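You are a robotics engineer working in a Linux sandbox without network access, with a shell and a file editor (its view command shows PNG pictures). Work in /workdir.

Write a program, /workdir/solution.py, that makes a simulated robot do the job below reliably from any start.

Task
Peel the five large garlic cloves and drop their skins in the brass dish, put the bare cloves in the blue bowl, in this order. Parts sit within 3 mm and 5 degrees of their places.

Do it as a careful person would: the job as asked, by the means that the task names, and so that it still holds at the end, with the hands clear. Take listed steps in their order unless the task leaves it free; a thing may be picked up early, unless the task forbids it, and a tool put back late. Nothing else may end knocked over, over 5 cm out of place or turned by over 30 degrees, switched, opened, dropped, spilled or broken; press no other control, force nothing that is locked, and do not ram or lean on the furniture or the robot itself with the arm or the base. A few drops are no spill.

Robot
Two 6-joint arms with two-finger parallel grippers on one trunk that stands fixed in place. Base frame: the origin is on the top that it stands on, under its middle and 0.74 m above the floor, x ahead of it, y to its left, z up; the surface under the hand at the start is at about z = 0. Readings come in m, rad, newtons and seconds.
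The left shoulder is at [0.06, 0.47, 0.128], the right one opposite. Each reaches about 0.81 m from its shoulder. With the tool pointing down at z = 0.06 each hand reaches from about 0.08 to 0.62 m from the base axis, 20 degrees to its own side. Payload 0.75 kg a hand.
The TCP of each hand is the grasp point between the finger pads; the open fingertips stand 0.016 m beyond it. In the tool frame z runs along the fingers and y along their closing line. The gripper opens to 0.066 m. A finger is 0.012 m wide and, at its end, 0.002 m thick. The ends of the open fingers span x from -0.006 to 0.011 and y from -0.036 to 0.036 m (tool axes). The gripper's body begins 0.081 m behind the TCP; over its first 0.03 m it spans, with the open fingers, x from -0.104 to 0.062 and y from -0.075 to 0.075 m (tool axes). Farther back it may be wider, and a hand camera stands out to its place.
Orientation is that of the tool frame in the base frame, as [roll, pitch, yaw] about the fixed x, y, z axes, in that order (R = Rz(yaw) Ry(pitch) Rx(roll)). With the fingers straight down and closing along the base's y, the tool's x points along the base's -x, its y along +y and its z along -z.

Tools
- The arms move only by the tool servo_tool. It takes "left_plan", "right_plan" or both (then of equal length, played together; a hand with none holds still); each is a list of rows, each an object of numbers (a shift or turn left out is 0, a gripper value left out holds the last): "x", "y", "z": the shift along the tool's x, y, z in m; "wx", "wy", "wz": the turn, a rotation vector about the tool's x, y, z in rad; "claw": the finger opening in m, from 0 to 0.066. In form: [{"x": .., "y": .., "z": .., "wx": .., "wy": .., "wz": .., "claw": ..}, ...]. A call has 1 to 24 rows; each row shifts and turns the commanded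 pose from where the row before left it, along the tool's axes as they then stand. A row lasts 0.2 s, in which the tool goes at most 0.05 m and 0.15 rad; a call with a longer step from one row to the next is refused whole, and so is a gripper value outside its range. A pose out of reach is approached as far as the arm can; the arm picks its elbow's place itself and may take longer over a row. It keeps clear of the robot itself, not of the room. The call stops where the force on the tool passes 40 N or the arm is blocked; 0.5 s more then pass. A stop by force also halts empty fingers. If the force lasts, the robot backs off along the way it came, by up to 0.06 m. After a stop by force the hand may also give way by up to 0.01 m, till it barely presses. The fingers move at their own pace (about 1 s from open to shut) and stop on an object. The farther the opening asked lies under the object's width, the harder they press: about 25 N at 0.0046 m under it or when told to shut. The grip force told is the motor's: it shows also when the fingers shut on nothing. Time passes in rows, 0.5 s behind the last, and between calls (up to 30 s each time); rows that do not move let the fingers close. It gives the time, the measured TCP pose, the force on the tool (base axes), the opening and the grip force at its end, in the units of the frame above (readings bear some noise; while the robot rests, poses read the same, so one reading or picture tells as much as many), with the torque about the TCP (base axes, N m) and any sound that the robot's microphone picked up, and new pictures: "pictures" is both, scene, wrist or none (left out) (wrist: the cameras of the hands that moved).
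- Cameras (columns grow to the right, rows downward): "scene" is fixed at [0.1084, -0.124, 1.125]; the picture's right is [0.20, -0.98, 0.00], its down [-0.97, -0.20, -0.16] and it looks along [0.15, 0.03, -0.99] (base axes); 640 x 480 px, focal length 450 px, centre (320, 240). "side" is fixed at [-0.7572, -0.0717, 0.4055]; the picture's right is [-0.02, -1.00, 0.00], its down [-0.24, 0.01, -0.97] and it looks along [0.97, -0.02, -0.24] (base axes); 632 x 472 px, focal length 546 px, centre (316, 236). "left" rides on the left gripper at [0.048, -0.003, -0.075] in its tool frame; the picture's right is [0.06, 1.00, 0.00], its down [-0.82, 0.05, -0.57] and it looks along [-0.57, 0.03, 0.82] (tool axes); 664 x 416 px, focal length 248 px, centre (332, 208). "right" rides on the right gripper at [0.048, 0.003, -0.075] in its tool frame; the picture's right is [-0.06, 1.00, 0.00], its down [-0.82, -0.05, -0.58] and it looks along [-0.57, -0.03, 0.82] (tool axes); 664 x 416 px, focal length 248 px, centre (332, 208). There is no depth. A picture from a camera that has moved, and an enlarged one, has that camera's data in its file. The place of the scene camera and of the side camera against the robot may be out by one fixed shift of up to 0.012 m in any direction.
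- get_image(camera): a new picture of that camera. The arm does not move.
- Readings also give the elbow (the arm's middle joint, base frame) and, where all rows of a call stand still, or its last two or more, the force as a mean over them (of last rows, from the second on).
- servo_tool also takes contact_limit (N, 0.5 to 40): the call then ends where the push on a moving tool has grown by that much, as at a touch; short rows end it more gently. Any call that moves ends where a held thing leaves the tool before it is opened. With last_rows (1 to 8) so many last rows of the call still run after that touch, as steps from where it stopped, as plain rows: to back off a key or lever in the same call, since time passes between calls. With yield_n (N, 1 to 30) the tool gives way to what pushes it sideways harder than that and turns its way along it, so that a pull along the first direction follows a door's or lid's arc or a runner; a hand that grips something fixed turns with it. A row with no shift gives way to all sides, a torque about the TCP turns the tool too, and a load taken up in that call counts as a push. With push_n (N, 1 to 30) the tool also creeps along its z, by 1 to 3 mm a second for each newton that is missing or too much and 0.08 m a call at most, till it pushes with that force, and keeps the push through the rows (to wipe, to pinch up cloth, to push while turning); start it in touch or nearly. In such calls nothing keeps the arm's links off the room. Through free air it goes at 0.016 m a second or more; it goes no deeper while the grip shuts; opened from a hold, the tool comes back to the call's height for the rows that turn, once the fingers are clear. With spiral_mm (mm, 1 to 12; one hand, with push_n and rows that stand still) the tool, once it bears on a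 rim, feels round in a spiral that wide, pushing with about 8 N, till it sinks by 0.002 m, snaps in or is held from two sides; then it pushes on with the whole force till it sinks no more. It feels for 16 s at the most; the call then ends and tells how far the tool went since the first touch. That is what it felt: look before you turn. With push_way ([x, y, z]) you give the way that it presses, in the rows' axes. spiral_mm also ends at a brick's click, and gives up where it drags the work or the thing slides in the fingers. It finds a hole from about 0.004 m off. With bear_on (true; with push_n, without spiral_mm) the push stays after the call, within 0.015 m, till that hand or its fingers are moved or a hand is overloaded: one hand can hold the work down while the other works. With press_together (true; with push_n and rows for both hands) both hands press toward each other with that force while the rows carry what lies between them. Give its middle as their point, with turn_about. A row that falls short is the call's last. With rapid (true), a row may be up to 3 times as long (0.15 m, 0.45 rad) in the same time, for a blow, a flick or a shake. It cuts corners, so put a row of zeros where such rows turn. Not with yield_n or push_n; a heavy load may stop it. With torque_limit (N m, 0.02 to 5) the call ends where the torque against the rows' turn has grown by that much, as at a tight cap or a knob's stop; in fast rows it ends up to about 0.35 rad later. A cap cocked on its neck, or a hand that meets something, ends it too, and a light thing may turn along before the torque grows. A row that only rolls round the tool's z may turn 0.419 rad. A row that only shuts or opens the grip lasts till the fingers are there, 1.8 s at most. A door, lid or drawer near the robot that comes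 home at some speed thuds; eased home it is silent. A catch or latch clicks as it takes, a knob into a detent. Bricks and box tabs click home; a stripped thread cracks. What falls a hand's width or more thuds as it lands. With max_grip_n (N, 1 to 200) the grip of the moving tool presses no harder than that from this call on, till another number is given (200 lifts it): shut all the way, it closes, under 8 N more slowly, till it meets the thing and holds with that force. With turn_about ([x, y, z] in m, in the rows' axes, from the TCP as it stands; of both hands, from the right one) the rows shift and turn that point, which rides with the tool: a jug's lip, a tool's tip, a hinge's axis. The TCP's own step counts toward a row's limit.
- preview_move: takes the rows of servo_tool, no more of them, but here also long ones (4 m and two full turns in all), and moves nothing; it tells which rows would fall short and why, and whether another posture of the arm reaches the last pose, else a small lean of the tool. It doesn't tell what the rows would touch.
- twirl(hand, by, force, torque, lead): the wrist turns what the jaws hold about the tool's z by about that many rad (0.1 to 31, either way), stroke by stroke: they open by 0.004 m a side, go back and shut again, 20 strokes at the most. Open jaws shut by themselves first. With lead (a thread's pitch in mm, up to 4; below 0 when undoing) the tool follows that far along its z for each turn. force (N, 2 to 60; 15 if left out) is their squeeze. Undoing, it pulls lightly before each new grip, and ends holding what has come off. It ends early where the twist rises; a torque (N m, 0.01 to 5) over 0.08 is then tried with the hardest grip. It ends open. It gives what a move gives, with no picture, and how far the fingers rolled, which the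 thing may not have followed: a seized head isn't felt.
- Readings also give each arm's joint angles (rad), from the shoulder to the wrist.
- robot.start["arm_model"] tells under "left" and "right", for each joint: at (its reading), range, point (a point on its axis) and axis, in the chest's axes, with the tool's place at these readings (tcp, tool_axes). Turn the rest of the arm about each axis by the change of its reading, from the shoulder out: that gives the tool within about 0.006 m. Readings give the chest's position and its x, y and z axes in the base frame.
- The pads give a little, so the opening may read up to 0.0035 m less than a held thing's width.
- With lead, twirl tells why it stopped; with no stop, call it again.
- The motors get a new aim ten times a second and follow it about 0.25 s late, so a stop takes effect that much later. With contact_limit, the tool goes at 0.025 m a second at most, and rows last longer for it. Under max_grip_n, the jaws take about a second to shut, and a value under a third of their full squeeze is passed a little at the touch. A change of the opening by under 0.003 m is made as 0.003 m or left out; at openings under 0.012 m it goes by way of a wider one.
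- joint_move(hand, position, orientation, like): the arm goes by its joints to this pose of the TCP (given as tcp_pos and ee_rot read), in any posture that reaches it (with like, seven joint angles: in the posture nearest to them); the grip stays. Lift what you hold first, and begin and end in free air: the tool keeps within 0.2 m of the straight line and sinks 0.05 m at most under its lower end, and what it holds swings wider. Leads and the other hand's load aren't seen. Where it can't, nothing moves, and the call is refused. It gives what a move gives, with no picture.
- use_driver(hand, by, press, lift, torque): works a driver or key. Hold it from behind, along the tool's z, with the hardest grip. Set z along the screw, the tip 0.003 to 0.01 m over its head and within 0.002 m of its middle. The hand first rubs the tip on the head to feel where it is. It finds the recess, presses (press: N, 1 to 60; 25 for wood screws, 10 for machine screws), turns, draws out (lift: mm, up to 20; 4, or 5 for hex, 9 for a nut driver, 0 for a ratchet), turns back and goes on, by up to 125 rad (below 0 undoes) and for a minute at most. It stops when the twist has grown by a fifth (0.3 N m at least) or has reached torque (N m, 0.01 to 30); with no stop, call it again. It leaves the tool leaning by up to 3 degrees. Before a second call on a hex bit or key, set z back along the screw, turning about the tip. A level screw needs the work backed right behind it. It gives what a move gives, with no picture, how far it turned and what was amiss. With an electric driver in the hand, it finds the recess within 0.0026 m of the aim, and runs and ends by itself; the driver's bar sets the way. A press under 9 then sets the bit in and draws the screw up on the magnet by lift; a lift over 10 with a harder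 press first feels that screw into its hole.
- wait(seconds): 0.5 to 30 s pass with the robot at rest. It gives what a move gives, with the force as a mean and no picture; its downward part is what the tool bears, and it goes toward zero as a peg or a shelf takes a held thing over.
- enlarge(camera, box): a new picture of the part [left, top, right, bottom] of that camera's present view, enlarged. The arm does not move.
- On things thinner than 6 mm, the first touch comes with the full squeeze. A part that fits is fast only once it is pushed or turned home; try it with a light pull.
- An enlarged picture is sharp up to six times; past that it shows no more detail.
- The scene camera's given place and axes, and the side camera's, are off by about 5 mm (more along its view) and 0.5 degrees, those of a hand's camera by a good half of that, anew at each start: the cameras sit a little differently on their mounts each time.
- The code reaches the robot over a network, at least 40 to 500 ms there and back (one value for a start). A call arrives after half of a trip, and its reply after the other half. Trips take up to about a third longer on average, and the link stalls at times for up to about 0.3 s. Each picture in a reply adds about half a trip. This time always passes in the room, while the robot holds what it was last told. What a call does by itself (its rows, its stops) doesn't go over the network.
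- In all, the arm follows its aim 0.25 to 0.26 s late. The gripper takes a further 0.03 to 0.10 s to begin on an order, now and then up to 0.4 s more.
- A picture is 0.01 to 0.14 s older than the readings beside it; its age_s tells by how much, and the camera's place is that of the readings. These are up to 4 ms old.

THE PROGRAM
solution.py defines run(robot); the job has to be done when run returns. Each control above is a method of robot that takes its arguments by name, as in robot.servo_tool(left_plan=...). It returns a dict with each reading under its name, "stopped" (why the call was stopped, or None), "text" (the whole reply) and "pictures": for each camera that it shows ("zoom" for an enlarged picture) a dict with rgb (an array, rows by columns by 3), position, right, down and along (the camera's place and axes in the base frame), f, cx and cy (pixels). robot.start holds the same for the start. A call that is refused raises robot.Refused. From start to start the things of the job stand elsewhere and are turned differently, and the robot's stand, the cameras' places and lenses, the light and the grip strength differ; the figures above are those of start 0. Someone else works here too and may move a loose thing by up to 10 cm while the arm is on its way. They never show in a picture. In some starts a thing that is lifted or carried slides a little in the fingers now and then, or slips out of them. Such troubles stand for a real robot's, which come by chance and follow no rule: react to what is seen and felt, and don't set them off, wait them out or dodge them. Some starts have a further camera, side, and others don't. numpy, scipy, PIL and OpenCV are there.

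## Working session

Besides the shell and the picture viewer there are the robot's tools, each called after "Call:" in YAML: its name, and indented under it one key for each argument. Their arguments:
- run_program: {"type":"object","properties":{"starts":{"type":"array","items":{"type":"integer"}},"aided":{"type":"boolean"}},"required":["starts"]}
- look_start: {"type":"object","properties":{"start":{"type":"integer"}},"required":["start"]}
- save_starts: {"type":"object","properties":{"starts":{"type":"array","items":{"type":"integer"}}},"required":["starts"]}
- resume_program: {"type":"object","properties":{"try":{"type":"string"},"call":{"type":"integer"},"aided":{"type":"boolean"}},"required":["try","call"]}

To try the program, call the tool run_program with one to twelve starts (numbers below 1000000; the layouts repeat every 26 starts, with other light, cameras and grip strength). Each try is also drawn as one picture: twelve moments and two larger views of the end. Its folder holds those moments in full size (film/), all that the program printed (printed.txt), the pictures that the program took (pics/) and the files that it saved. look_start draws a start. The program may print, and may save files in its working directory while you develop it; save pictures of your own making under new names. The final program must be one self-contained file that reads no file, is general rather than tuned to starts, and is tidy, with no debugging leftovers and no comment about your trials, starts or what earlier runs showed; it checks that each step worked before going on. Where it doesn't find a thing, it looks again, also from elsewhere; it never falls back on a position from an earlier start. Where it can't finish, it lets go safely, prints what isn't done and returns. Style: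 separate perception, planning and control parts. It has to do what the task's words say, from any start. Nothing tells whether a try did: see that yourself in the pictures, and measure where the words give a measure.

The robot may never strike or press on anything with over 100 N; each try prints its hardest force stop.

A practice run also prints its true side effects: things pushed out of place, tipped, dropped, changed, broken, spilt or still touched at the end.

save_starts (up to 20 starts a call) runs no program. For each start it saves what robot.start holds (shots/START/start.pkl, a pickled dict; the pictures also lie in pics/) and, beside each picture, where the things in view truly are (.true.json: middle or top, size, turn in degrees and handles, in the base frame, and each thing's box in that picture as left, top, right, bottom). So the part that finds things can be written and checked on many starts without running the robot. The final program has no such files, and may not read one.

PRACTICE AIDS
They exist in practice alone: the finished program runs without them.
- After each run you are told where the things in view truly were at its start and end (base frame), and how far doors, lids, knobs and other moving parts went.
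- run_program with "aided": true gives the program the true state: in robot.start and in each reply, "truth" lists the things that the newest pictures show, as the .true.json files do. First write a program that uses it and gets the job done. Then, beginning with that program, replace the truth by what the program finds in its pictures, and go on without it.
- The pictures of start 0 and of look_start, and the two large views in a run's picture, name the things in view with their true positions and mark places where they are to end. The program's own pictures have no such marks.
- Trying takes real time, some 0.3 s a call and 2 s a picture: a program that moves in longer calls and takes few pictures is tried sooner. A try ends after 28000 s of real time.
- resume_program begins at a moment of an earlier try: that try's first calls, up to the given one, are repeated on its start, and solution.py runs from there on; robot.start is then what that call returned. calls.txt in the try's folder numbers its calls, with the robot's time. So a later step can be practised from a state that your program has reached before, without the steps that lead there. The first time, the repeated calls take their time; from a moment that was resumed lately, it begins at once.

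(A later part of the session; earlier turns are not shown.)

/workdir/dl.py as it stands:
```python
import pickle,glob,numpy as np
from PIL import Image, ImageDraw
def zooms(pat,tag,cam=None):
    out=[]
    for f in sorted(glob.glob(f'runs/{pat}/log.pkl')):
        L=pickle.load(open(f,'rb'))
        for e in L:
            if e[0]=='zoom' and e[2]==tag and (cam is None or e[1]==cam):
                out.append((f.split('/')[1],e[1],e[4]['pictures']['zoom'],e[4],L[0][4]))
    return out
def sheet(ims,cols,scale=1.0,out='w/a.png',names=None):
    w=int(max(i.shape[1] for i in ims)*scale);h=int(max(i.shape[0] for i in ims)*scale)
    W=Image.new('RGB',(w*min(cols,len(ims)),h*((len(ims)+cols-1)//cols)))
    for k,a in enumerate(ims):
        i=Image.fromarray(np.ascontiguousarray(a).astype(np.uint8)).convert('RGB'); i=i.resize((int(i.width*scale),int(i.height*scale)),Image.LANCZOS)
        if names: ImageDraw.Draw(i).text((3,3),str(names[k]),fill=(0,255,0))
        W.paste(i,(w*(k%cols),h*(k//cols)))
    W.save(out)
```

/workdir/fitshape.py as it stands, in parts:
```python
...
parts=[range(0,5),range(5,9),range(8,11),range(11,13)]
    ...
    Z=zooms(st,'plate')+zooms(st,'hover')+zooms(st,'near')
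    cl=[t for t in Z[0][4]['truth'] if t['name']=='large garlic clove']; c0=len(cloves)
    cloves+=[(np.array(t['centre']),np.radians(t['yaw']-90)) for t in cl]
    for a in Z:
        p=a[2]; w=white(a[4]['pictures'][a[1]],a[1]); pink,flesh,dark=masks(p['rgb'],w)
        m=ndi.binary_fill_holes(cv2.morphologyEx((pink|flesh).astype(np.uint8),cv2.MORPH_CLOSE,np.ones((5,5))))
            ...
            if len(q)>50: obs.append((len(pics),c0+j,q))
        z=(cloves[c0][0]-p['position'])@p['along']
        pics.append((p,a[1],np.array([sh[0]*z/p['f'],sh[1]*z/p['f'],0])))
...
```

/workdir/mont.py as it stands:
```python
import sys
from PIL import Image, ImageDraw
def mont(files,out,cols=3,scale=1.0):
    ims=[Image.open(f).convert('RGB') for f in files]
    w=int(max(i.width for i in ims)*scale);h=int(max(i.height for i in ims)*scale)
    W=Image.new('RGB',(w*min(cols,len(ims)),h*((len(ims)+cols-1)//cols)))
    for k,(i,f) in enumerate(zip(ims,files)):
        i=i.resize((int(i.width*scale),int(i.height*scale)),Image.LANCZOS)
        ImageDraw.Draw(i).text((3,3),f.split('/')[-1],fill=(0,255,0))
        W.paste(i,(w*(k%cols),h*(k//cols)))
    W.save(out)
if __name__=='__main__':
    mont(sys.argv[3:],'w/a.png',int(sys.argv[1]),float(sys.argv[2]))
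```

View /workdir/w/a.png

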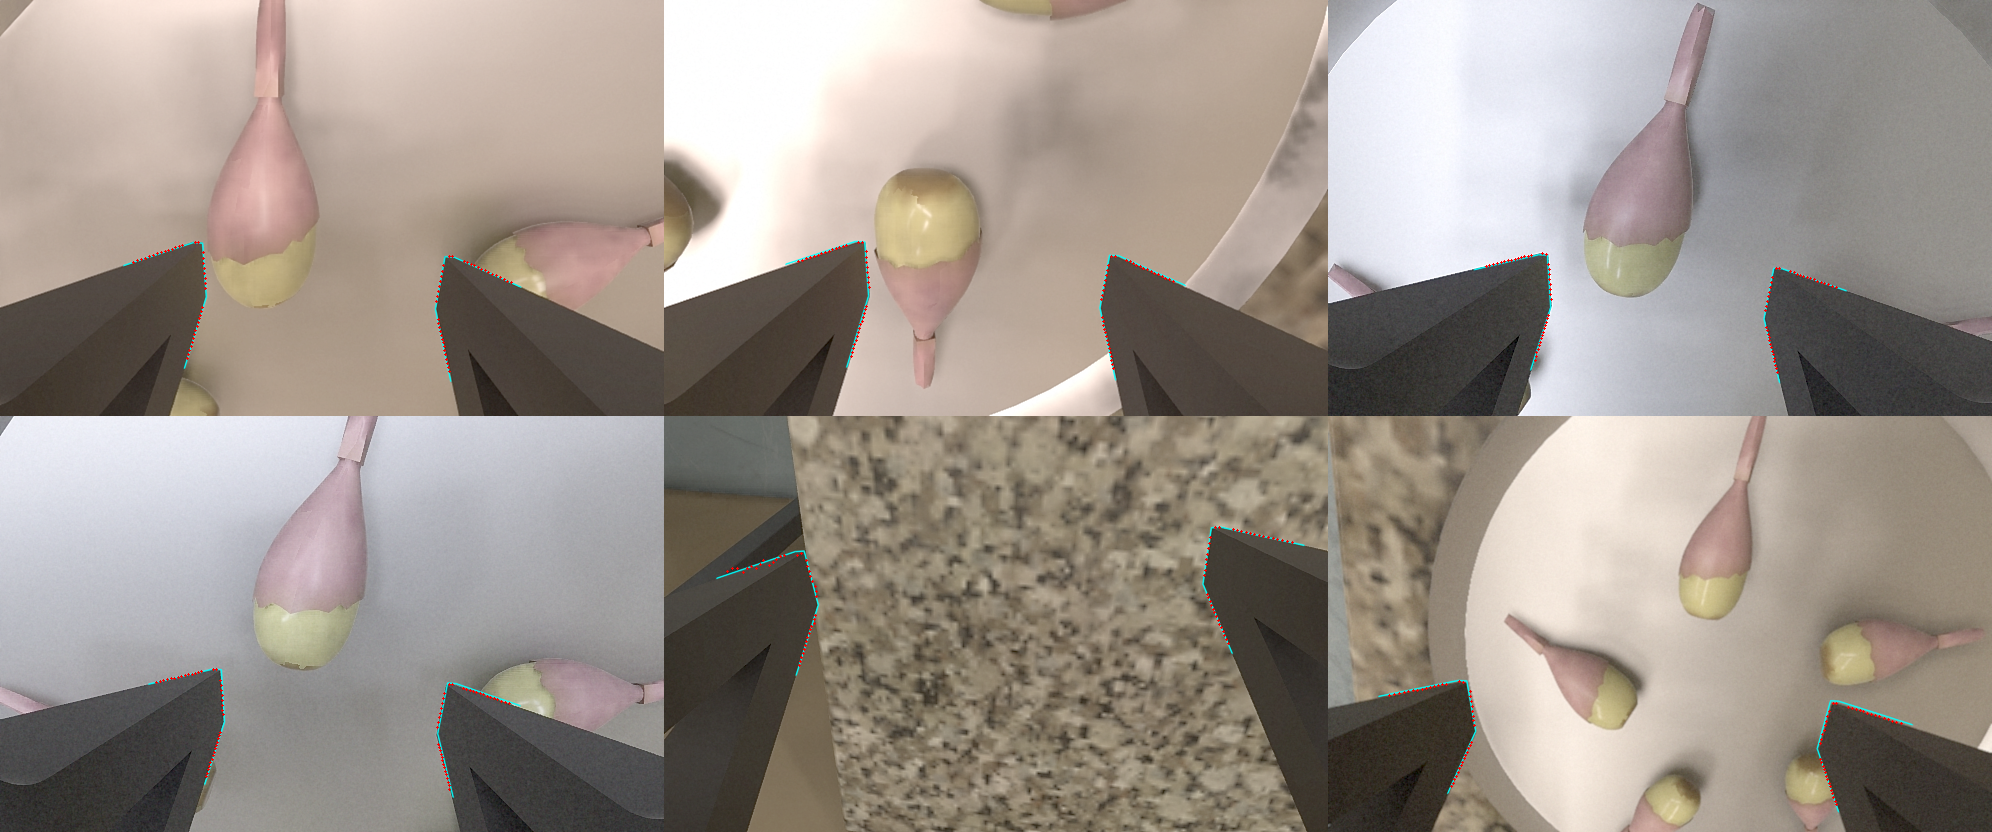

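```bash
cd /workdir; mkdir -p src; python3 - <<'EOF'
import numpy as np
from fitshape import *
x=np.load('w/shape.npy'); M=model(x)*1e3
c=M.mean(1); print(np.round(c,2).tolist())
tl=np.radians(9.5); a=np.array([np.cos(tl),0,-np.sin(tl)]); u=np.array([np.sin(tl),0,np.cos(tl)])
o=np.array([c[0,0],0.3,0.5+c[0,0]*-np.tan(tl)]); print(o)
print(np.round(np.c_[(c-o)@a,(c-o)[:,1],(c-o)@u,x[:13]],2)); print(M[...,2].min(1).round(1))
EOF
cat > src/a_head.py <<'EOF'
"""Peel five garlic cloves with two arms.

The left hand holds a clove by its bare root end, the right hand pinches the skin's tail, draws the
skin off and drops it in the brass dish. The bare cloves wait on the plate until all skins are in
the dish, and then go into the blue bowl.

The fixed camera tells roughly where things are. Each grip is then guided by the camera of the hand
that grips, by fitting the clove's outline, because the joint readings are too coarse for it.
"""
from dataclasses import dataclass, replace

import cv2
import numpy as np
from scipy import ndimage
from scipy.optimize import least_squares
from scipy.spatial.transform import Rotation

UP = np.array([0.0, 0.0, 1.0])


class Trouble(Exception):
    """A step did not work; the message says which."""


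# ======================================================================================
# Geometry
# ======================================================================================

def unit(v):
    return np.asarray(v, float) / np.linalg.norm(v)


def turn(rotvec):
    return Rotation.from_rotvec(rotvec).as_matrix()


def turn_of(matrix):
    return Rotation.from_matrix(matrix).as_rotvec()


def heading(azimuth):
    return np.array([np.cos(azimuth), np.sin(azimuth), 0.0])


def azimuth_of(v):
    return float(np.arctan2(v[1], v[0]))


def wrapped(angle):
    return (angle + np.pi) % (2 * np.pi) - np.pi


def at_height(p, z):
    return np.array([p[0], p[1], z])


def apart(a, b):
    """Distance seen from above."""
    return float(np.hypot(a[0] - b[0], a[1] - b[1]))


@dataclass(frozen=True)
class Pose:
    p: np.ndarray
    R: np.ndarray

    def __matmul__(self, other):
        return Pose(self.p + self.R @ other.p, self.R @ other.R)

    def inverse(self):
        return Pose(-self.R.T @ self.p, self.R.T)

    def place(self, points):
        return np.asarray(points, float) @ self.R.T + self.p

    def shifted(self, by):
        return Pose(self.p + by, self.R)


def tool_axes(azimuth, lean=0.0):
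    """Fingers down, the camera side facing `azimuth`; with `lean` the fingers point that way too."""
    x = heading(azimuth)
    return np.column_stack([x, np.cross(-UP, x), -UP]) @ turn([0.0, lean, 0.0])


EOF
cat > src/b_shapes.py <<'EOF'
# ======================================================================================
# Shapes of the things and of the fingers
# ======================================================================================

def rings(profile, section):
    """Points of a body along x, from (station, radius) in mm and a section's Fourier terms."""
    angle = np.arange(20) * np.pi / 10
    bulge = 1 + sum(c * np.cos(k * angle) + s * np.sin(k * angle) for k, c, s in section)
    return 1e-3 * np.array([[x, r * b * np.sin(a), r * b * np.cos(a)]
                            for x, r in profile for a, b in zip(angle, bulge)])


# A clove's frame starts at its root end; x runs to the tail and z is up while it lies.
SECTION = ((2, -0.06, 0.05), (3, 0.07, 0.01))
ROOT_END = rings(((0, 3.7), (1.5, 6.4), (4, 8.05), (9, 9.2), (14, 9.45)), SECTION)
FLESH_TIP = rings(((14, 9.3), (18.5, 8.6), (23.7, 6.9), (27.7, 5.0), (35.5, 1.0)), SECTION)
SKIN_BELLY = rings(((13, 9.55), (18.6, 9.07), (23.7, 7.43), (27.8, 5.54)), SECTION)
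SKIN_NECK = rings(((27.8, 5.54), (32.9, 3.16), (36.3, 1.5)), SECTION)
TAIL = np.vstack([rings(((36.3, 1.9),), ((2, -0.15, 0.2),)), rings(((52.0, 1.45),), ((2, -0.3, -0.2),))])
SHAPES = {"whole": (ROOT_END, SKIN_BELLY, SKIN_NECK, TAIL),
          "bare": (ROOT_END, FLESH_TIP),
          "skin": (SKIN_BELLY, SKIN_NECK, TAIL)}
LYING_DROOP = np.radians(9.5)

TIP_Z = 0.0155                      # the fingertips' end, in the tool frame
TIP_NEAR, TIP_FAR = 0.0089, -0.0012  # their corners along the tool's x


def fingertip_edges(gap):
    """Points on the outline of both fingertips as the hand's camera sees it, and their tangents."""
    points, tangents = [], []
    for side in (-1, 1):
        y = gap / 2 - 0.0001
        corners = np.array([[TIP_NEAR + 0.0026, y + 0.0084, TIP_Z - 0.014], [TIP_NEAR, y + 0.0015, TIP_Z],
                            [TIP_NEAR, y, TIP_Z], [TIP_FAR, y, TIP_Z],
                            [TIP_FAR - 0.0049, y + 0.00135, TIP_Z - 0.014]]) * [1, side, 1]
        for a, b, count in zip(corners, corners[1:], (14, 2, 8, 14)):
            points.append(a + np.linspace(0.15, 0.85, count)[:, None] * (b - a))
            tangents.append(np.tile(unit(a - b) * side, (count, 1)))
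    return np.vstack(points), np.vstack(tangents)


EOF
cat > src/c_vision.py <<'EOF'
# ======================================================================================
# Perception
# ======================================================================================

@dataclass(frozen=True)
class View:
    """A picture with its camera; the pose's axes are the picture's right, down and along."""
    rgb: np.ndarray
    pose: Pose
    f: float
    centre: np.ndarray

    @staticmethod
    def of(picture):
        axes = np.column_stack([picture[k] for k in ("right", "down", "along")])
        pose = Pose(np.array(picture["position"], float), Rotation.from_matrix(axes).as_matrix())
        return View(np.asarray(picture["rgb"]), pose, picture["f"], np.array([picture["cx"], picture["cy"]]))

    @property
    def size(self):
        return np.array(self.rgb.shape[1::-1])

    def depth(self, points):
        return (points - self.pose.p) @ self.pose.R[:, 2]

    def project(self, points):
        local = (np.asarray(points, float) - self.pose.p) @ self.pose.R
        return self.centre + self.f * local[..., :2] / np.maximum(local[..., 2:], 1e-3)

    def rays(self, pixels):
        flat = (np.asarray(pixels, float) - self.centre) / self.f
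        return np.concatenate([flat, np.ones_like(flat[..., :1])], -1) @ self.pose.R.T

    def on_level(self, pixels, z):
        rays = self.rays(pixels)
        return self.pose.p + rays * (z - self.pose.p[2]) / np.minimum(rays[..., 2:], -1e-3)

    def shows(self, points, margin=0):
        pixels = self.project(points)
        return np.all((pixels >= margin) & (pixels <= self.size - margin), axis=-1)


def sample(image, pixels):
    x, y = (np.atleast_2d(pixels[..., k] - 0.5).astype(np.float32) for k in (0, 1))
    values = cv2.remap(image, x, y, cv2.INTER_LINEAR, borderMode=cv2.BORDER_REPLICATE)
    return values.reshape(pixels.shape[:-1] + image.shape[2:])


def blurred(rgb, sigma):
    return cv2.GaussianBlur(rgb.astype(np.float32), (0, 0), sigma)


def chroma(rgb, sigma=1.2):
    """Per pixel: log(red / green), log(green / blue) and brightness."""
    smooth = blurred(rgb, sigma)
    log = np.log(smooth + 6)
    return np.dstack([log[..., 0] - log[..., 1], log[..., 1] - log[..., 2], smooth.mean(2)])


def counter_tint(view):
    """How the counter looks to this camera. All colours are judged against it."""
    grid = np.array([[x, y, 0.0] for x in np.arange(0.0, 0.56, 0.008) for y in np.arange(-0.5, 0.5, 0.008)])
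    values = sample(chroma(view.rgb), view.project(grid[view.shows(grid)]))
    return np.median(values[values[:, 2] > 0.6 * np.percentile(values[:, 2], 75)], axis=0)


def morph(mask, operation, size):
    disc = cv2.getStructuringElement(cv2.MORPH_ELLIPSE, (size, size))
    return cv2.morphologyEx(mask.astype(np.uint8), operation, disc) > 0


class Colours:
    """Masks of the materials in one picture."""

    def __init__(self, view, tint):
        values = chroma(view.rgb)
        red, yellow = values[..., 0] - tint[0], values[..., 1] - tint[1]
        self.dark = values[..., 2] < 0.42 * tint[2]
        self.blue = (red < -0.3) & (yellow < -0.2)
        self.brass = (yellow > 0.5) & (red > 0.05)
        self.skin = (red - 0.4 * yellow > 0.125) & (red > 0.05) & ~self.dark
        self.flesh = (yellow - red > 0.11) & (yellow > 0.08) & (yellow < 0.45) & ~self.dark


def outline_points(view, mask, hidden, count=140):
    """Sub-pixel points on a blob's edge, leaving out stretches that a finger or the frame cuts."""
    contours, _ = cv2.findContours(mask.astype(np.uint8), cv2.RETR_EXTERNAL, cv2.CHAIN_APPROX_NONE)
    edge = ndimage.gaussian_filter1d(max(contours, key=len)[:, 0] + 0.5, 1.5, axis=0, mode="wrap")
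    along = np.roll(edge, -3, 0) - np.roll(edge, 3, 0)
    outward = np.c_[-along[:, 1], along[:, 0]] / (np.linalg.norm(along, axis=1)[:, None] + 1e-9)
    keep = np.linspace(0, len(edge), min(count, len(edge)), endpoint=False).astype(int)
    edge, outward = edge[keep], outward[keep]
    steps = np.arange(-3, 4.01, 0.5)
    profile = sample(blurred(view.rgb, 0.8), edge[:, None] + steps[:, None] * outward[:, None])
    change = profile[:, 2:] - profile[:, :-2]
    grey = change.mean(2)
    weight = (grey ** 2 + 9 * ((change - grey[..., None]) ** 2).sum(2)) ** 2 + 1e-9
    beyond = edge + 4 * outward
    free = np.all((beyond > 1) & (beyond < view.size - 1), axis=1) & (sample(hidden.astype(np.float32), beyond) < 0.5)
    return (edge + outward * (weight @ steps[1:-1] / weight.sum(1))[:, None])[free]


def distance_to_outline(pixels, view, shape, pose):
    """Signed distance in pixels to the outline of a shape that is made of convex parts."""
    distances = []
    for part in shape:
        corners = view.project(pose.place(part))
        hull = corners[cv2.convexHull(corners.astype(np.float32), returnPoints=False)[:, 0]]
        side = np.roll(hull, -1, 0) - hull
        normal = np.c_[side[:, 1], -side[:, 0]] / (np.linalg.norm(side, axis=1)[:, None] + 1e-12)
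        distances.append((pixels @ normal.T - (normal * hull).sum(1)).max(1))
    return np.min(distances, axis=0)


def fit_shape(view, edge, shape, guess, expected, turn_doubt, depth_doubt):
    """The pose whose outline lies on the edge points, and the misfit in m.

    `expected` is what is known beforehand: its axes within `turn_doubt` (rad, about each of them)
    and its distance from the camera within `depth_doubt` (m).
    """
    pivot = np.array([0.02, 0.0, 0.0])
    depth = view.depth(expected.place(pivot))
    mm_per_pixel = 1e3 * depth / view.f

    def pose_of(x):
        R = expected.R @ turn(x[3:] * 0.05)
        return Pose(guess.place(pivot) + view.pose.R @ x[:3] * 1e-3 - R @ pivot, R)

    def residuals(x, scale):
        pose = pose_of(x)
        off = distance_to_outline(edge, view, shape, pose) * mm_per_pixel / scale
        prior = np.r_[x[3:] * 0.05 / turn_doubt, (view.depth(pose.place(pivot)) - depth) / depth_doubt]
        return np.r_[np.sign(off) * np.sqrt(np.log1p(off ** 2)), 1.5 * prior]

    x = np.r_[np.zeros(3), turn_of(expected.R.T @ guess.R) / 0.05]
    for scale in (2.0, 0.7, 0.25):
        x = least_squares(lambda d: residuals(x + d, scale), np.zeros(6), max_nfev=25, ftol=1e-4, xtol=1e-4).x + x
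    pose = pose_of(x)
    misfit = np.percentile(np.abs(distance_to_outline(edge, view, shape, pose)), 70) * mm_per_pixel * 1e-3
    return pose, misfit


def fit_mount(view, gap):
    """Corrects a hand camera's pose (in the tool frame) so that the fingertips lie where it sees them."""
    points, tangents = fingertip_edges(gap)
    across = view.project(points + 1e-3 * tangents) - view.project(points)
    outward = np.c_[across[:, 1], -across[:, 0]] / np.linalg.norm(across, axis=1)[:, None]
    grey = blurred(view.rgb, 1.0).mean(2)
    light = np.log(grey + 8)
    offset = np.zeros(3)
    for span, step, reach in ((0.012, 0.0008, 4), (0.001, 0.0002, 2)):
        axis = np.arange(-span, span + 1e-9, step)
        offsets = offset + np.stack(np.meshgrid(axis, axis, axis), -1).reshape(-1, 3)
        pixels = view.project(points + offsets[:, None])
        contrast = sample(light, pixels + reach * outward) - sample(light, pixels - reach * outward)
        scores = np.clip(contrast, -0.3, 0.7).mean(1)
        offset = offsets[scores.argmax()]
    steps = np.arange(-5, 5.1, 0.5)
    pixels = view.project(points + offset)
    profile = sample(grey, pixels[:, None] + steps[:, None] * outward[:, None])
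    weight = np.maximum(profile[:, 2:] - profile[:, :-2], 0) ** 4 + 1e-9
    seen = pixels + outward * (weight @ steps[1:-1] / weight.sum(1))[:, None]

    def mount_of(x):
        return Pose(view.pose.p - offset - 1e-3 * x[:3], view.pose.R @ turn([0, 0, 0.01 * x[3]]))

    def residuals(x):
        return np.r_[((seen - replace(view, pose=mount_of(x)).project(points)) * outward).sum(1), 0.3 * x]

    fit = least_squares(residuals, np.zeros(4), loss="cauchy", f_scale=0.7)
    return mount_of(fit.x), scores.max() > 0.3 and np.median(np.abs(fit.fun)) < 0.8


EOF
cat > src/e_arm.py <<'EOF'
# ======================================================================================
# Control
# ======================================================================================

class Kinematics:
    """The arm's joints, from the model that the robot gives."""

    def __init__(self, start, hand):
        model = start["arm_model"][hand]
        self.moving = [k for k, (low, high) in enumerate(model["range"]) if high > low]
        chest = Pose(np.array(start["chest position"]), np.array(start["chest axes"], float).T)
        self.zero = np.array(model["at"])[self.moving]
        self.range = np.array(model["range"])[self.moving]
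        self.points = chest.place(model["point"])[self.moving]
        self.axes = np.array([unit(chest.R @ model["axis"][k]) for k in self.moving])
        self.tool = chest @ Pose(np.array(model["tcp"]), Rotation.from_matrix(np.array(model["tool_axes"]).T).as_matrix())

    def forward(self, joints):
        """The tool's pose and its Jacobian."""
        link, points, axes = Pose(np.zeros(3), np.eye(3)), [], []
        for R, point, axis in zip(turn(self.axes * (joints - self.zero)[:, None]), self.points, self.axes):
            points.append(link.place(point))
            axes.append(link.R @ axis)
            link = link @ Pose(point - R @ point, R)
        tool = link @ self.tool
        return tool, np.hstack([np.cross(axes, tool.p - np.array(points)), axes]).T

    def follow(self, joints, poses):
        """The joints at the end of a path, and the least room (rad) to a joint's limit on it."""
        room = np.inf
        for pose in poses:
            for _ in range(12):
                tool, jacobian = self.forward(joints)
                error = np.r_[pose.p - tool.p, turn_of(pose.R @ tool.R.T)]
                if np.linalg.norm(error) < 5e-4:
                    break
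                joints = joints + jacobian.T @ np.linalg.solve(jacobian @ jacobian.T + 1e-4 * np.eye(6), error)
            else:
                return joints, -np.pi
            room = min(room, np.min(joints - self.range[:, 0]), np.min(self.range[:, 1] - joints))
        return joints, room


def path_between(a, b, full_turns=0, step=0.04):
    """Poses on the straight way from a to b, one for each row; the hand's roll may go the long way."""
    axis = np.cross(a.R[:, 2], b.R[:, 2])
    swing = axis * np.arctan2(np.linalg.norm(axis), a.R[:, 2] @ b.R[:, 2]) / (np.linalg.norm(axis) + 1e-12)
    roll = turn_of((turn(swing) @ a.R).T @ b.R)[2] + 2 * np.pi * full_turns
    count = int(np.ceil(max(np.linalg.norm(b.p - a.p) / step, np.hypot(np.linalg.norm(swing), roll) / 0.14, 1e-3)))
    return [Pose(a.p + t * (b.p - a.p), turn(t * swing) @ a.R @ turn([0, 0, t * roll]))
            for t in np.arange(1, count + 1) / count]


class Arm:
    """One arm with its gripper and camera. It keeps track of the pose that it has commanded."""

    def __init__(self, robot, hand):
        self.robot, self.hand = robot, hand
        self.kinematics = Kinematics(robot.start, hand)
        self.reading = robot.start
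        self.command = self.pose
        first = View.of(robot.start["pictures"][hand])
        self.lens = replace(first, pose=self.pose.inverse() @ first.pose)
        self.tint = counter_tint(first)

    @property
    def pose(self):
        return Pose(np.array(self.reading[self.hand + "_tcp_pos"], float),
                    Rotation.from_euler("xyz", self.reading[self.hand + "_ee_rot"]).as_matrix())

    @property
    def gap(self):
        return self.reading[self.hand + "_finger_gap"]

    @property
    def joints(self):
        return np.array(self.reading[self.hand + "_joint angles"])[self.kinematics.moving]

    def play(self, poses, claw=None, rest=0, **options):
        """Sends the poses as rows. Tells whether all of them ran."""
        rows, last = [], self.command
        for pose in list(poses) + [None] * rest:
            step = last.inverse() @ (pose or last)
            rows.append(dict(zip(("x", "y", "z", "wx", "wy", "wz"), map(float, np.r_[step.p, turn_of(step.R)]))))
            last = pose or last
        if claw is not None:
            rows[0]["claw"] = float(claw)
        for first in range(0, len(rows), 24):
            self.reading = self.robot.servo_tool(**{self.hand + "_plan": rows[first:first + 24]}, **options)
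            if self.reading["stopped"]:
                self.command = self.pose
                return False
        self.command = last
        return True

    def route(self, target, step=0.04):
        """The path to a pose that keeps the joints farthest from their limits, and that room."""
        paths = [path_between(self.command, target, turns, step) for turns in (0, 1, -1)]
        rooms = []
        for path in paths:
            rooms.append(self.kinematics.follow(self.joints, path)[1])
            if rooms[-1] > -0.02:
                break
        return paths[int(np.argmax(rooms))], max(rooms)

    def move(self, target, step=0.04, **options):
        return self.play(self.route(target, step)[0], **options)

    def nudge(self, target):
        """Shifts the command by what the reading lacks to the target."""
        now = self.pose
        return self.play(path_between(self.command, Pose(self.command.p + target.p - now.p,
                                                         target.R @ now.R.T @ self.command.R), step=0.012))

    def settle(self, target, within=0.0006, tries=7):
        """Brings the reading onto the target, against the joints' sag and friction."""
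        for _ in range(tries):
            if np.linalg.norm(target.p - self.pose.p) < within and np.linalg.norm(turn_of(target.R @ self.pose.R.T)) < 0.03:
                return True
            if not self.nudge(target):
                return False
        return np.linalg.norm(target.p - self.pose.p) < 3 * within

    def grip(self, opening, **options):
        self.play([], claw=opening, rest=3, **options)
        return self.gap

    def look(self, points=None, margin=12):
        """A picture of the hand's camera in the base frame, enlarged around the points if given."""
        whole = replace(self.lens, pose=self.pose @ self.lens.pose)
        if points is None:
            picture = self.robot.get_image(camera=self.hand)["pictures"][self.hand]
        else:
            picture = self.robot.enlarge(camera=self.hand, box=box_around(whole, points, margin))["pictures"]["zoom"]
        return replace(View.of(picture), pose=whole.pose)

    def calibrate(self):
        """Finds where the camera truly sits on the hand. Tells whether the fingertips were made out."""
        view = self.look(self.pose.place(fingertip_edges(self.gap)[0]), margin=28)
        mount, found = fit_mount(replace(view, pose=self.lens.pose), self.gap)
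        if found:
            self.lens = replace(self.lens, pose=mount)
        return found


def box_around(view, points, margin):
    """A box of the picture's proportions around the points, inside the picture."""
    pixels = np.clip(view.project(points), 0, view.size)
    low, high = pixels.min(0) - margin, pixels.max(0) + margin
    size = view.size * np.clip(np.max((high - low) / view.size), 1 / 6, 0.98)
    corner = np.clip((low + high - size) / 2, 0, view.size - size)
    return [int(round(v)) for v in np.r_[corner, corner + size]]


EOF
cat > dev.py <<'EOF'

# ---- development harness ----
import pickle as _pk
LOG=[]
np.set_printoptions(precision=4,suppress=True,linewidth=160)
def mm(v): return np.round(np.asarray(v)*1e3,1).tolist()
def deg(v): return np.round(np.degrees(v),1).tolist()
_N=[0]
def snap(view,tag,shape=None,pose=None,edge=None):
    im=np.ascontiguousarray(view.rgb.copy())
    if shape is not None:
        for part in shape: cv2.polylines(im,[cv2.convexHull(((view.project(pose.place(part))-.5)*16).astype(np.int32))],True,(0,255,255),1,cv2.LINE_AA,4)
    if edge is not None:
        for q in edge: cv2.circle(im,(int(q[0]),int(q[1])),1,(255,0,0),-1)
    _N[0]+=1
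    cv2.imwrite(f'dbg_{_N[0]:03d}_{tag}.jpg',im[...,::-1])
def show(a,tag=''):
    r=a.reading;h=a.hand
    print(f"{tag} {h} t={r['time']} p={mm(a.pose.p)} lag={mm(a.pose.p-a.command.p)} F={r[h+'_force']} gap={r[h+'_finger_gap']} grip={r[h+'_grip_force']} q={np.round(a.joints,2).tolist()} {r['stopped'] or ''}")
EOF
cat > exp.py <<'EOF'
def lying(az): 
    x=heading(az); return np.column_stack([x,np.cross(UP,x),UP])@turn([0,LYING_DROOP,0])
def see(arm,exp,tag,kind='whole',td=(0.12,0.1,0.3),dd=0.012,margin=25):
    shape=SHAPES[kind]; pts=exp.place(np.vstack(shape))
    v=arm.look(pts,margin); c=Colours(v,arm.tint)
    m=ndimage.binary_fill_holes(morph(c.skin|c.flesh,cv2.MORPH_CLOSE,5)); m=morph(m,cv2.MORPH_OPEN,3)
    lab,n=ndimage.label(m); u=v.project(exp.place([0.02,0,0])); best=None
    for i in range(1,n+1):
        k=lab==i
        if k.sum()<800: continue
        cen=np.array(ndimage.center_of_mass(k)[::-1]); d=np.linalg.norm(cen-u)
        if best is None or d<best[0]: best=(d,k,cen)
    if best is None: snap(v,tag); print(tag,'none'); return None
    _,k,cen=best; mid=exp.place([0.018,0,0])
    guess=exp.shifted(v.pose.p+v.rays(cen)*v.depth(mid)-mid)
    e=outline_points(v,k,c.dark)
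    pose,mis=fit_shape(v,e,shape,guess,exp,np.array(td),dd)
    snap(v,tag,shape,pose,e); rel=arm.pose.inverse()@pose
    print(tag,'misfit',mm(mis),'moved',mm(pose.place([.02,0,0])-exp.place([.02,0,0])),deg(turn_of(exp.R.T@pose.R)),'in tool: s8',mm(rel.place([.008,0,0])),'tail',mm(rel.place([.044,0,0])),'axis',rel.R[:,0].round(2))
    return pose
def side(robot,p,tag,k=0.06):
    for cam in ('side',):
        if cam in robot.start['pictures']:
            v=View.of(robot.start['pictures'][cam]); r=robot.enlarge(camera=cam,box=box_around(v,p+k*np.array([[1,1,1],[-1,-1,-1],[1,-1,0],[-1,1,0]]),0)); snap(View.of(r['pictures']['zoom']),tag+cam)
            print('  truth',[(t['name'][6:12],mm(t['centre']),t['tilt']) for t in r.get('truth',[]) if 'clove' in t['name'] and apart(t['centre'],p)<0.1 and t['centre'][2]>0.02])
GRIP=12; EDGE=0.0115
def run(robot):
    L=Arm(robot,'left'); R=Arm(robot,'right')
    for a in (L,R):
        p=a.lens.pose.p; print(a.calibrate(),mm(a.lens.pose.p-p),a.tint)
    t=[t for t in robot.start['truth'] if t['name']=='large garlic clove'][2]
    az=np.radians(t['yaw']-90); c=Pose(np.array(t['centre'])+[0,0,0.0035]-0.0175*heading(az),lying(az))
    def grasp(c,h):
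        az=azimuth_of(c.R[:,0]); Rt=tool_axes(az)
        return Pose(c.place([EDGE,0,0])-Rt@[0.0102,0,0.009]+[0,0,h],Rt)
    L.move(grasp(c,0.07),claw=0.034); show(L)
    c=see(L,c,'hover',margin=35)
    L.settle(grasp(c,0.025),0.002); c=see(L,replace(c,R=lying(azimuth_of(c.R[:,0]))),'pre')
    L.settle(grasp(c,0.004),0.001); 
    for k in range(3):
        c=see(L,replace(c,R=lying(azimuth_of(c.R[:,0]))),'at',margin=10); e=grasp(c,0).p-L.pose.p; print(mm(e))
        if np.linalg.norm(e)<0.0008: break
        print(L.settle(grasp(c,0),0.0005)); show(L)
    side(robot,L.pose.p,'open',0.04)
    L.grip(0.0,max_grip_n=GRIP); show(L,'closed'); L.play([],rest=3); show(L,'closed'); print(L.reading['text'][-300:])
    c=see(L,c,'held',margin=10); rel=L.pose.inverse()@c
    L.move(L.command.shifted([0,0,0.12]),step=0.02); show(L)
    c=see(L,L.pose@rel,'lifted',margin=10); rel=L.pose.inverse()@c
    L.move(Pose(np.array([0.43,0.12,0.14]),tool_axes(-np.pi/2))); show(L)
    L.move(Pose(np.array([0.43,0.02,0.07]),tool_axes(-np.pi/2,np.radians(35)))); show(L)
    c=see(L,L.pose@rel,'station',margin=10); rel=L.pose.inverse()@c
    def pinch(c,back):
        Rt=tool_axes(azimuth_of(-c.R[:,0]),np.radians(35))
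        return Pose(c.place([0.040,0,0])-Rt@[0.0055,0,TIP_Z+back],Rt)
    g=pinch(c,0.05)
    R.move(Pose(g.p+[0,-0.08,0.08],g.R),claw=0.025); show(R)
    R.move(g); show(R); side(robot,c.p,'near',0.12)
    c=see(R,c,'r_far',td=(.12,.1,.12),margin=45)
    R.settle(pinch(c,0.018),0.0015); c=see(R,c,'r_pre',td=(.12,.1,.12))
    for k in range(3):
        R.settle(pinch(c,0.0),0.0006); show(R); c=see(R,c,'r_at',td=(.12,.1,.12)); e=pinch(c,0).p-R.pose.p; print(mm(e))
        if np.linalg.norm(e)<0.001: break
    side(robot,c.place([.03,0,0]),'r_open',0.04)
    R.grip(0.0); show(R,'closed'); L.reading=R.reading; show(L)
    see(R,c,'r_closed'); see(L,L.pose@rel,'l_closed',margin=10)
    for k in range(10):
        R.play(path_between(R.command,R.command.shifted(c.R[:,0]*0.005),step=0.003)); L.reading=R.reading; show(R,'pull'); show(L,'    ')
        if k%3==2: snap(L.look(L.pose.place([[0,0,0],[0.06,0,0.01]]),20),'pull')
    side(robot,c.place([.03,0,0]),'pulled',0.05); snap(R.look(R.pose.place([[0,0,0],[0.04,0,0.05]]),20),'pull')
EOF
cat src/a_head.py src/b_shapes.py src/c_vision.py src/e_arm.py dev.py exp.py > solution.py
```

```text
[[-17.52, 0.72, 4.4], [-16.02, 0.18, 3.35], [-13.52, 0.16, 2.92], [-9.0, 0.25, 2.17], [-3.35, 0.62, 1.24], [-3.35, 0.6, 1.38], [1.0, 0.21, 0.45], [6.0, 0.12, -0.63], [10.0, 0.03, -1.49], [15.0, -0.04, -2.59], [18.42, -0.08, -3.38], [18.42, -0.34, -2.88], [33.6, 0.18, -6.03]]
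[-17.52351177   0.3          3.43243018]
[[-1.600e-01  4.200e-01  9.500e-01  3.610e+00]
 [ 1.490e+00 -1.200e-01  1.700e-01  6.400e+00]
 [ 4.030e+00 -1.400e-01  1.500e-01  8.050e+00]
 [ 8.610e+00 -5.000e-02  1.600e-01  9.220e+00]
 [ 1.434e+01  3.200e-01  1.800e-01  9.480e+00]
 [ 1.432e+01  3.000e-01  3.100e-01  9.460e+00]
 [ 1.876e+01 -9.000e-02  1.200e-01  9.070e+00]
 [ 2.387e+01 -1.800e-01 -1.200e-01  7.430e+00]
 [ 2.796e+01 -2.700e-01 -3.100e-01  5.540e+00]
 [ 3.307e+01 -3.400e-01 -5.700e-01  3.160e+00]
 [ 3.658e+01 -3.800e-01 -7.900e-01  1.460e+00]
 [ 3.650e+01 -6.400e-01 -2.900e-01  1.910e+00]
 [ 5.199e+01 -1.200e-01 -9.000e-01  1.380e+00]]
[ 1.2 -2.2 -4.1 -5.9 -7.  -6.9 -7.5 -7.1 -6.3 -5.3 -4.7 -5.2 -7.5]
```

Call:
run_program:
  starts: [2]
  aided: true

```text
start 2: the program ran to its end; ended at 103 s after 107 calls; force stops 1, the hardest at 46 N; side effects: large clove is still touched; picture: runs/007_start2/film.png
truly, at the start (base frame, m): large clove skin middle [0.133, 0.187, 0.01], turned -111.0 degrees; large clove skin middle [0.182, 0.124, 0.01], turned -26.0 degrees; large clove skin middle [0.249, 0.152, 0.01], turned 26.0 degrees; large clove skin middle [0.249, 0.23, 0.01], turned 114.0 degrees; large clove skin middle [0.176, 0.25, 0.01], turned -178.0 degrees; large garlic clove middle [0.148, 0.182, 0.012], turned -111.0 degrees; large garlic clove middle [0.187, 0.139, 0.012], turned -26.0 degrees; large garlic clove middle [0.241, 0.165, 0.012], turned 26.0 degrees; large garlic clove middle [0.236, 0.222, 0.012], turned 114.0 degrees; large garlic clove middle [0.177, 0.235, 0.012], turned -178.0 degrees; brass dish middle [0.12, -0.24, 0.021], turned -90.0 degrees; steel plate middle [0.198, 0.189, 0.007], turned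 -93.0 degrees
truly, at the end (base frame, m): large clove skin middle [0.133, 0.187, 0.01], turned -111.0 degrees; large clove skin middle [0.182, 0.124, 0.01], turned -26.0 degrees; large clove skin middle [0.597, 0.096, 0.005], turned -167.0 degrees; large clove skin middle [0.249, 0.23, 0.01], turned 114.0 degrees; large clove skin middle [0.176, 0.25, 0.01], turned -178.0 degrees; large garlic clove middle [0.148, 0.182, 0.012], turned -111.0 degrees; large garlic clove middle [0.187, 0.139, 0.012], turned -26.0 degrees; large garlic clove middle [0.509, 0.073, 0.013], turned 98.0 degrees; large garlic clove middle [0.236, 0.222, 0.012], turned 114.0 degrees; large garlic clove middle [0.177, 0.235, 0.012], turned -178.0 degrees; peeling bowl middle [0.24, -0.05, 0.04], turned -90.0 degrees; steel plate middle [0.198, 0.189, 0.007], turned -93.0 degrees
    left t=95.2 p=[501.0, 85.3, 24.7] lag=[71.0, 65.3, -45.3] F=[6.4, -3.3, -0.1] gap=0.0166 grip=10.3 q=[0.46, 1.01, 0.82, 0.85, 1.44, -3.06] 
pull right t=96.2 p=[506.5, -5.5, 73.7] lag=[-452.8, -238.4, 197.5] F=[-13.5, -8.7, 11.9] gap=0.0 grip=21.9 q=[0.62, 1.18, 0.25, 0.65, 1.5, 1.63] 
     left t=96.2 p=[501.0, 85.3, 24.7] lag=[71.0, 65.3, -45.3] F=[6.9, -3.0, -0.6] gap=0.0166 grip=10.6 q=[0.46, 1.01, 0.82, 0.85, 1.44, -3.06] 
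pull right t=97.2 p=[509.8, -8.7, 73.6] lag=[-452.3, -237.5, 197.3] F=[-10.4, -7.9, 13.2] gap=0.0 grip=22.0 q=[0.61, 1.18, 0.25, 0.65, 1.5, 1.62] 
     left t=97.2 p=[501.0, 85.3, 24.7] lag=[71.0, 65.3, -45.3] F=[6.2, -3.7, 0.3] gap=0.0166 grip=11.1 q=[0.46, 1.01, 0.82, 0.85, 1.44, -3.06] 
pull right t=98.2 p=[511.7, -9.8, 70.7] lag=[-453.2, -234.4, 194.4] F=[-10.0, -8.5, 12.6] gap=0.0 grip=21.6 q=[0.61, 1.18, 0.26, 0.65, 1.49, 1.61] 
     left t=98.2 p=[501.0, 85.3, 24.7] lag=[71.0, 65.3, -45.3] F=[5.9, -2.7, -0.9] gap=0.0166 grip=11.3 q=[0.46, 1.01, 0.82, 0.85, 1.44, -3.06] 
pull right t=99.1 p=[513.9, -11.6, 71.0] lag=[-453.7, -232.0, 194.7] F=[-10.3, -6.1, 13.4] gap=0.0 grip=21.9 q=[0.6, 1.18, 0.26, 0.65, 1.49, 1.61] 
     left t=99.1 p=[501.0, 85.3, 24.7] lag=[71.0, 65.3, -45.3] F=[6.3, -3.4, 0.3] gap=0.0166 grip=10.2 q=[0.46, 1.01, 0.82, 0.85, 1.44, -3.06] 
pull right t=100.1 p=[516.3, -13.7, 67.7] lag=[-454.1, -230.0, 191.3] F=[-11.2, -7.2, 13.7] gap=0.0 grip=22.2 q=[0.6, 1.18, 0.26, 0.65, 1.49, 1.6] 
     left t=100.1 p=[501.0, 85.3, 24.7] lag=[71.0, 65.3, -45.3] F=[5.9, -3.3, -0.3] gap=0.0166 grip=10.4 q=[0.46, 1.01, 0.82, 0.85, 1.44, -3.06] 
pull right t=101.1 p=[517.3, -15.0, 66.6] lag=[-455.9, -227.1, 190.2] F=[-11.8, -7.6, 13.2] gap=0.0 grip=22.3 q=[0.6, 1.18, 0.27, 0.65, 1.48, 1.59] 
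     left t=101.1 p=[501.0, 85.3, 24.7] lag=[71.0, 65.3, -45.3] F=[5.9, -3.6, -0.3] gap=0.0166 grip=10.5 q=[0.46, 1.01, 0.82, 0.85, 1.44, -3.06] 
pull right t=102.2 p=[521.0, -18.9, 57.2] lag=[-454.9, -226.8, 180.8] F=[-12.4, -8.1, 9.6] gap=0.0 grip=21.8 q=[0.58, 1.18, 0.3, 0.66, 1.47, 1.58] 
     left t=102.2 p=[501.0, 85.3, 24.7] lag=[71.0, 65.3, -45.3] F=[7.1, -3.4, 0.0] gap=0.0166 grip=10.9 q=[0.46, 1.01, 0.82, 0.85, 1.44, -3.06] 
pull right t=103.2 p=[522.0, -20.4, 58.7] lag=[-456.7, -224.2, 182.2] F=[-23.3, -15.5, 11.3] gap=0.0 grip=22.5 q=[0.58, 1.18, 0.3, 0.66, 1.47, 1.57] 
     left t=103.2 p=[501.0, 85.3, 24.7] lag=[71.0, 65.3, -45.3] F=[6.4, -4.0, 0.0] gap=0.0166 grip=10.6 q=[0.46, 1.01, 0.82, 0.85, 1.44, -3.06] 
  truth []
```

```bash
cd /workdir; grep -v '^pull\|^     left' runs/007_start2/printed.txt | cut -c1-220; python3 mont.py 4 0.7 $(ls runs/007_start2/dbg*.jpg | head -16)
```

```text
True [-0.6, 2.2, 2.8] [  0.1063   0.1548 105.9235]
True [4.7, -0.1, -1.8] [ 0.0796  0.1466 99.5027]
 left t=4.3 p=[234.4, 182.9, 91.5] lag=[0.6, 3.2, -1.1] F=[-2.5, 4.3, 0.7] gap=0.034 grip=0.0 q=[1.03, 0.04, 2.0, -0.0, 1.12, 3.05] 
hover misfit 0.2 moved [0.1, 5.5, 2.2] [-1.8, -7.2, 2.3] in tool: s8 [5.3, 0.2, 76.6] tail [41.2, -1.3, 77.6] axis [ 1.   -0.04  0.03]
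pre misfit 0.2 moved [1.8, -0.8, 1.7] [-5.5, -3.8, -0.0] in tool: s8 [8.7, 2.1, 32.3] tail [44.6, 1.8, 35.8] axis [ 1.   -0.01  0.1 ]
at misfit 0.3 moved [0.4, -0.4, 1.4] [6.9, -1.9, 0.6] in tool: s8 [8.6, 1.4, 12.5] tail [44.4, 0.8, 17.0] axis [ 0.99 -0.02  0.12]
[-0.6, -2.4, -4.0]
False
 left t=21.6 p=[236.9, 185.3, 24.3] lag=[41.1, 26.4, 23.8] F=[-1.2, 1.8, 0.8] gap=0.034 grip=0.1 q=[1.0, 0.15, 2.11, 0.02, 0.88, 3.05] 
at misfit 0.2 moved [0.8, -0.8, 3.2] [7.4, -6.7, 0.4] in tool: s8 [7.9, 1.7, 7.6] tail [43.9, 1.2, 9.4] axis [ 1.   -0.01  0.05]
[-1.1, -2.0, 1.2]
False
 left t=27.1 p=[237.0, 187.2, 24.2] lag=[50.2, 52.9, 13.9] F=[0.7, 0.1, -3.8] gap=0.034 grip=0.0 q=[1.0, 0.15, 2.11, 0.02, 0.88, 3.06] 
at misfit 0.2 moved [-0.0, -0.2, 1.9] [7.6, -7.8, 0.9] in tool: s8 [9.6, 2.9, 8.1] tail [45.5, 2.4, 8.9] axis [ 1.   -0.01  0.02]
[-1.4, -4.0, 0.8]
False
 left t=32.6 p=[237.6, 185.7, 26.6] lag=[64.7, 73.7, 17.6] F=[1.4, -2.0, -3.1] gap=0.034 grip=0.0 q=[1.0, 0.15, 2.11, 0.02, 0.88, 3.06] 
  truth []
closed left t=34.8 p=[237.9, 183.9, 27.8] lag=[65.0, 71.9, 18.8] F=[1.0, -1.5, -0.7] gap=0.0166 grip=10.6 q=[1.0, 0.14, 2.11, 0.03, 0.88, 3.06] 
closed left t=36.0 p=[237.8, 183.9, 27.8] lag=[64.9, 71.9, 18.8] F=[0.6, -1.1, 0.1] gap=0.0166 grip=10.9 q=[1.0, 0.14, 2.11, 0.03, 0.88, 3.06] 
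gap: 0.066
right_grip_force: 0.0
right_joint angles: [0.002, -0.066, 0.0, 1.733, 0.002, 1.491, 0.002]
right_elbow: [0.1, -0.47, 0.4311]
left joints allow a turn about the tool's z of: [6.109, 0.0]
chest position: [-0.0, -0.0001, 0.1281]
chest axes: [[1.0, 0.0, 0.0], [0.0, 1.0, 0.0], [0.0, 0.0, 1.0]]
held misfit 0.2 moved [1.3, 0.3, 0.5] [1.0, -2.4, -0.6] in tool: s8 [6.4, 0.5, 11.8] tail [42.4, 0.7, 11.9] axis [1. 0. 0.]
 left t=46.0 p=[284.7, 196.8, 126.5] lag=[111.8, 84.8, -2.5] F=[-1.9, 0.4, -3.7] gap=0.0166 grip=10.7 q=[0.87, 0.03, 1.88, 0.02, 1.22, -3.06] 
lifted misfit 0.2 moved [0.3, -0.1, 0.3] [2.4, -2.8, 0.3] in tool: s8 [6.7, 0.4, 12.1] tail [42.7, 0.7, 10.3] axis [ 1.    0.01 -0.05]
 left t=55.1 p=[525.2, 168.7, 51.2] lag=[95.2, 48.7, -88.8] F=[-6.1, 2.1, -0.3] gap=0.0166 grip=10.7 q=[0.44, 1.16, 0.29, 0.41, 1.92, 1.97] 
 left t=63.6 p=[501.1, 85.6, 24.6] lag=[71.1, 65.6, -45.4] F=[-13.9, 6.3, 2.2] gap=0.0167 grip=11.4 q=[0.46, 1.01, 0.82, 0.85, 1.44, -3.06] 
station misfit 1.9 moved [-8.4, -4.9, -3.6] [0.2, 6.4, -36.9] in tool: s8 [3.7, -5.0, 17.9] tail [32.4, 15.5, 24.7] axis [0.8  0.57 0.19]
 right t=66.5 p=[512.4, -149.3, 148.9] lag=[-33.4, -89.5, 7.4] F=[-5.9, -1.5, -0.5] gap=0.0248 grip=0.0 q=[0.46, 1.01, 0.26, 0.49, 1.96, 1.31] 
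 right t=67.2 p=[511.3, -138.4, 140.5] lag=[-34.5, -158.6, 79.0] F=[-3.0, -1.6, 2.3] gap=0.0248 grip=0.0 q=[0.48, 1.03, 0.24, 0.5, 1.95, 1.32] 
  truth []
r_far misfit 0.1 moved [26.7, 15.6, 2.8] [-0.8, -0.3, 0.9] in tool: s8 [58.3, 174.8, 190.0] tail [28.2, 169.4, 171.0] axis [-0.84 -0.15 -0.53]
r_pre misfit 0.5 moved [-4.7, -5.2, 3.6] [-0.5, 7.0, -5.6] in tool: s8 [53.1, 144.9, 141.0] tail [23.5, 135.6, 122.8] axis [-0.82 -0.26 -0.51]
 right t=79.9 p=[493.1, 6.1, 28.5] lag=[0.0, 0.0, 0.0] F=[-13.1, -10.7, -0.3] gap=0.0294 grip=0.0 q=[0.64, 1.09, 0.6, 0.7, 1.28, 1.49] stopped in row 5 (right hand): the force on the tool passed its limit at 46 N (the re
r_at misfit 0.7 moved [-14.0, -24.4, 20.9] [1.4, 0.9, 1.1] in tool: s8 [34.1, 41.3, 26.1] tail [6.6, 43.5, 3.1] axis [-0.77  0.06 -0.64]
[38.8, 19.3, 18.1]
 right t=85.6 p=[501.8, 10.8, 58.2] lag=[-208.2, -101.2, 91.5] F=[-8.0, -5.7, 8.5] gap=0.0287 grip=0.1 q=[0.64, 1.18, 0.3, 0.66, 1.42, 1.6] 
r_at misfit 0.4 moved [3.9, 2.8, 4.0] [0.9, 0.6, -0.6] in tool: s8 [18.7, 32.2, 45.9] tail [-8.9, 33.7, 22.9] axis [-0.77  0.04 -0.64]
[33.6, 17.1, -7.7]
 right t=91.3 p=[497.9, -1.0, 55.7] lag=[-453.1, -246.4, 179.6] F=[-13.2, -9.0, 5.1] gap=0.0287 grip=0.2 q=[0.63, 1.18, 0.3, 0.65, 1.48, 1.63] 
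r_at misfit 0.4 moved [0.9, -8.8, 12.4] [-0.3, -0.4, 1.7] in tool: s8 [29.5, 41.0, 32.7] tail [1.2, 43.1, 10.6] axis [-0.79  0.06 -0.62]
[39.2, 20.6, 7.0]
  truth []
closed right t=93.0 p=[499.3, -0.4, 65.1] lag=[-451.7, -245.8, 189.0] F=[-7.5, -5.1, 7.1] gap=0.0 grip=22.1 q=[0.63, 1.18, 0.27, 0.65, 1.49, 1.64] 
 left t=93.0 p=[501.0, 85.3, 24.7] lag=[71.0, 65.3, -45.3] F=[6.5, -2.3, -0.3] gap=0.0166 grip=11.1 q=[0.46, 1.01, 0.82, 0.85, 1.44, -3.06] 
r_closed misfit 0.3 moved [-0.5, 0.3, 1.0] [0.4, 0.1, 0.2] in tool: s8 [24.7, 38.0, 40.0] tail [-3.7, 40.2, 18.0] axis [-0.79  0.06 -0.61]
l_closed misfit 1.8 moved [-0.3, 0.2, 0.5] [-0.2, 5.5, -8.1] in tool: s8 [4.5, -5.7, 16.2] tail [29.6, 17.7, 27.0] axis [0.7  0.65 0.3 ]
  truth []
```

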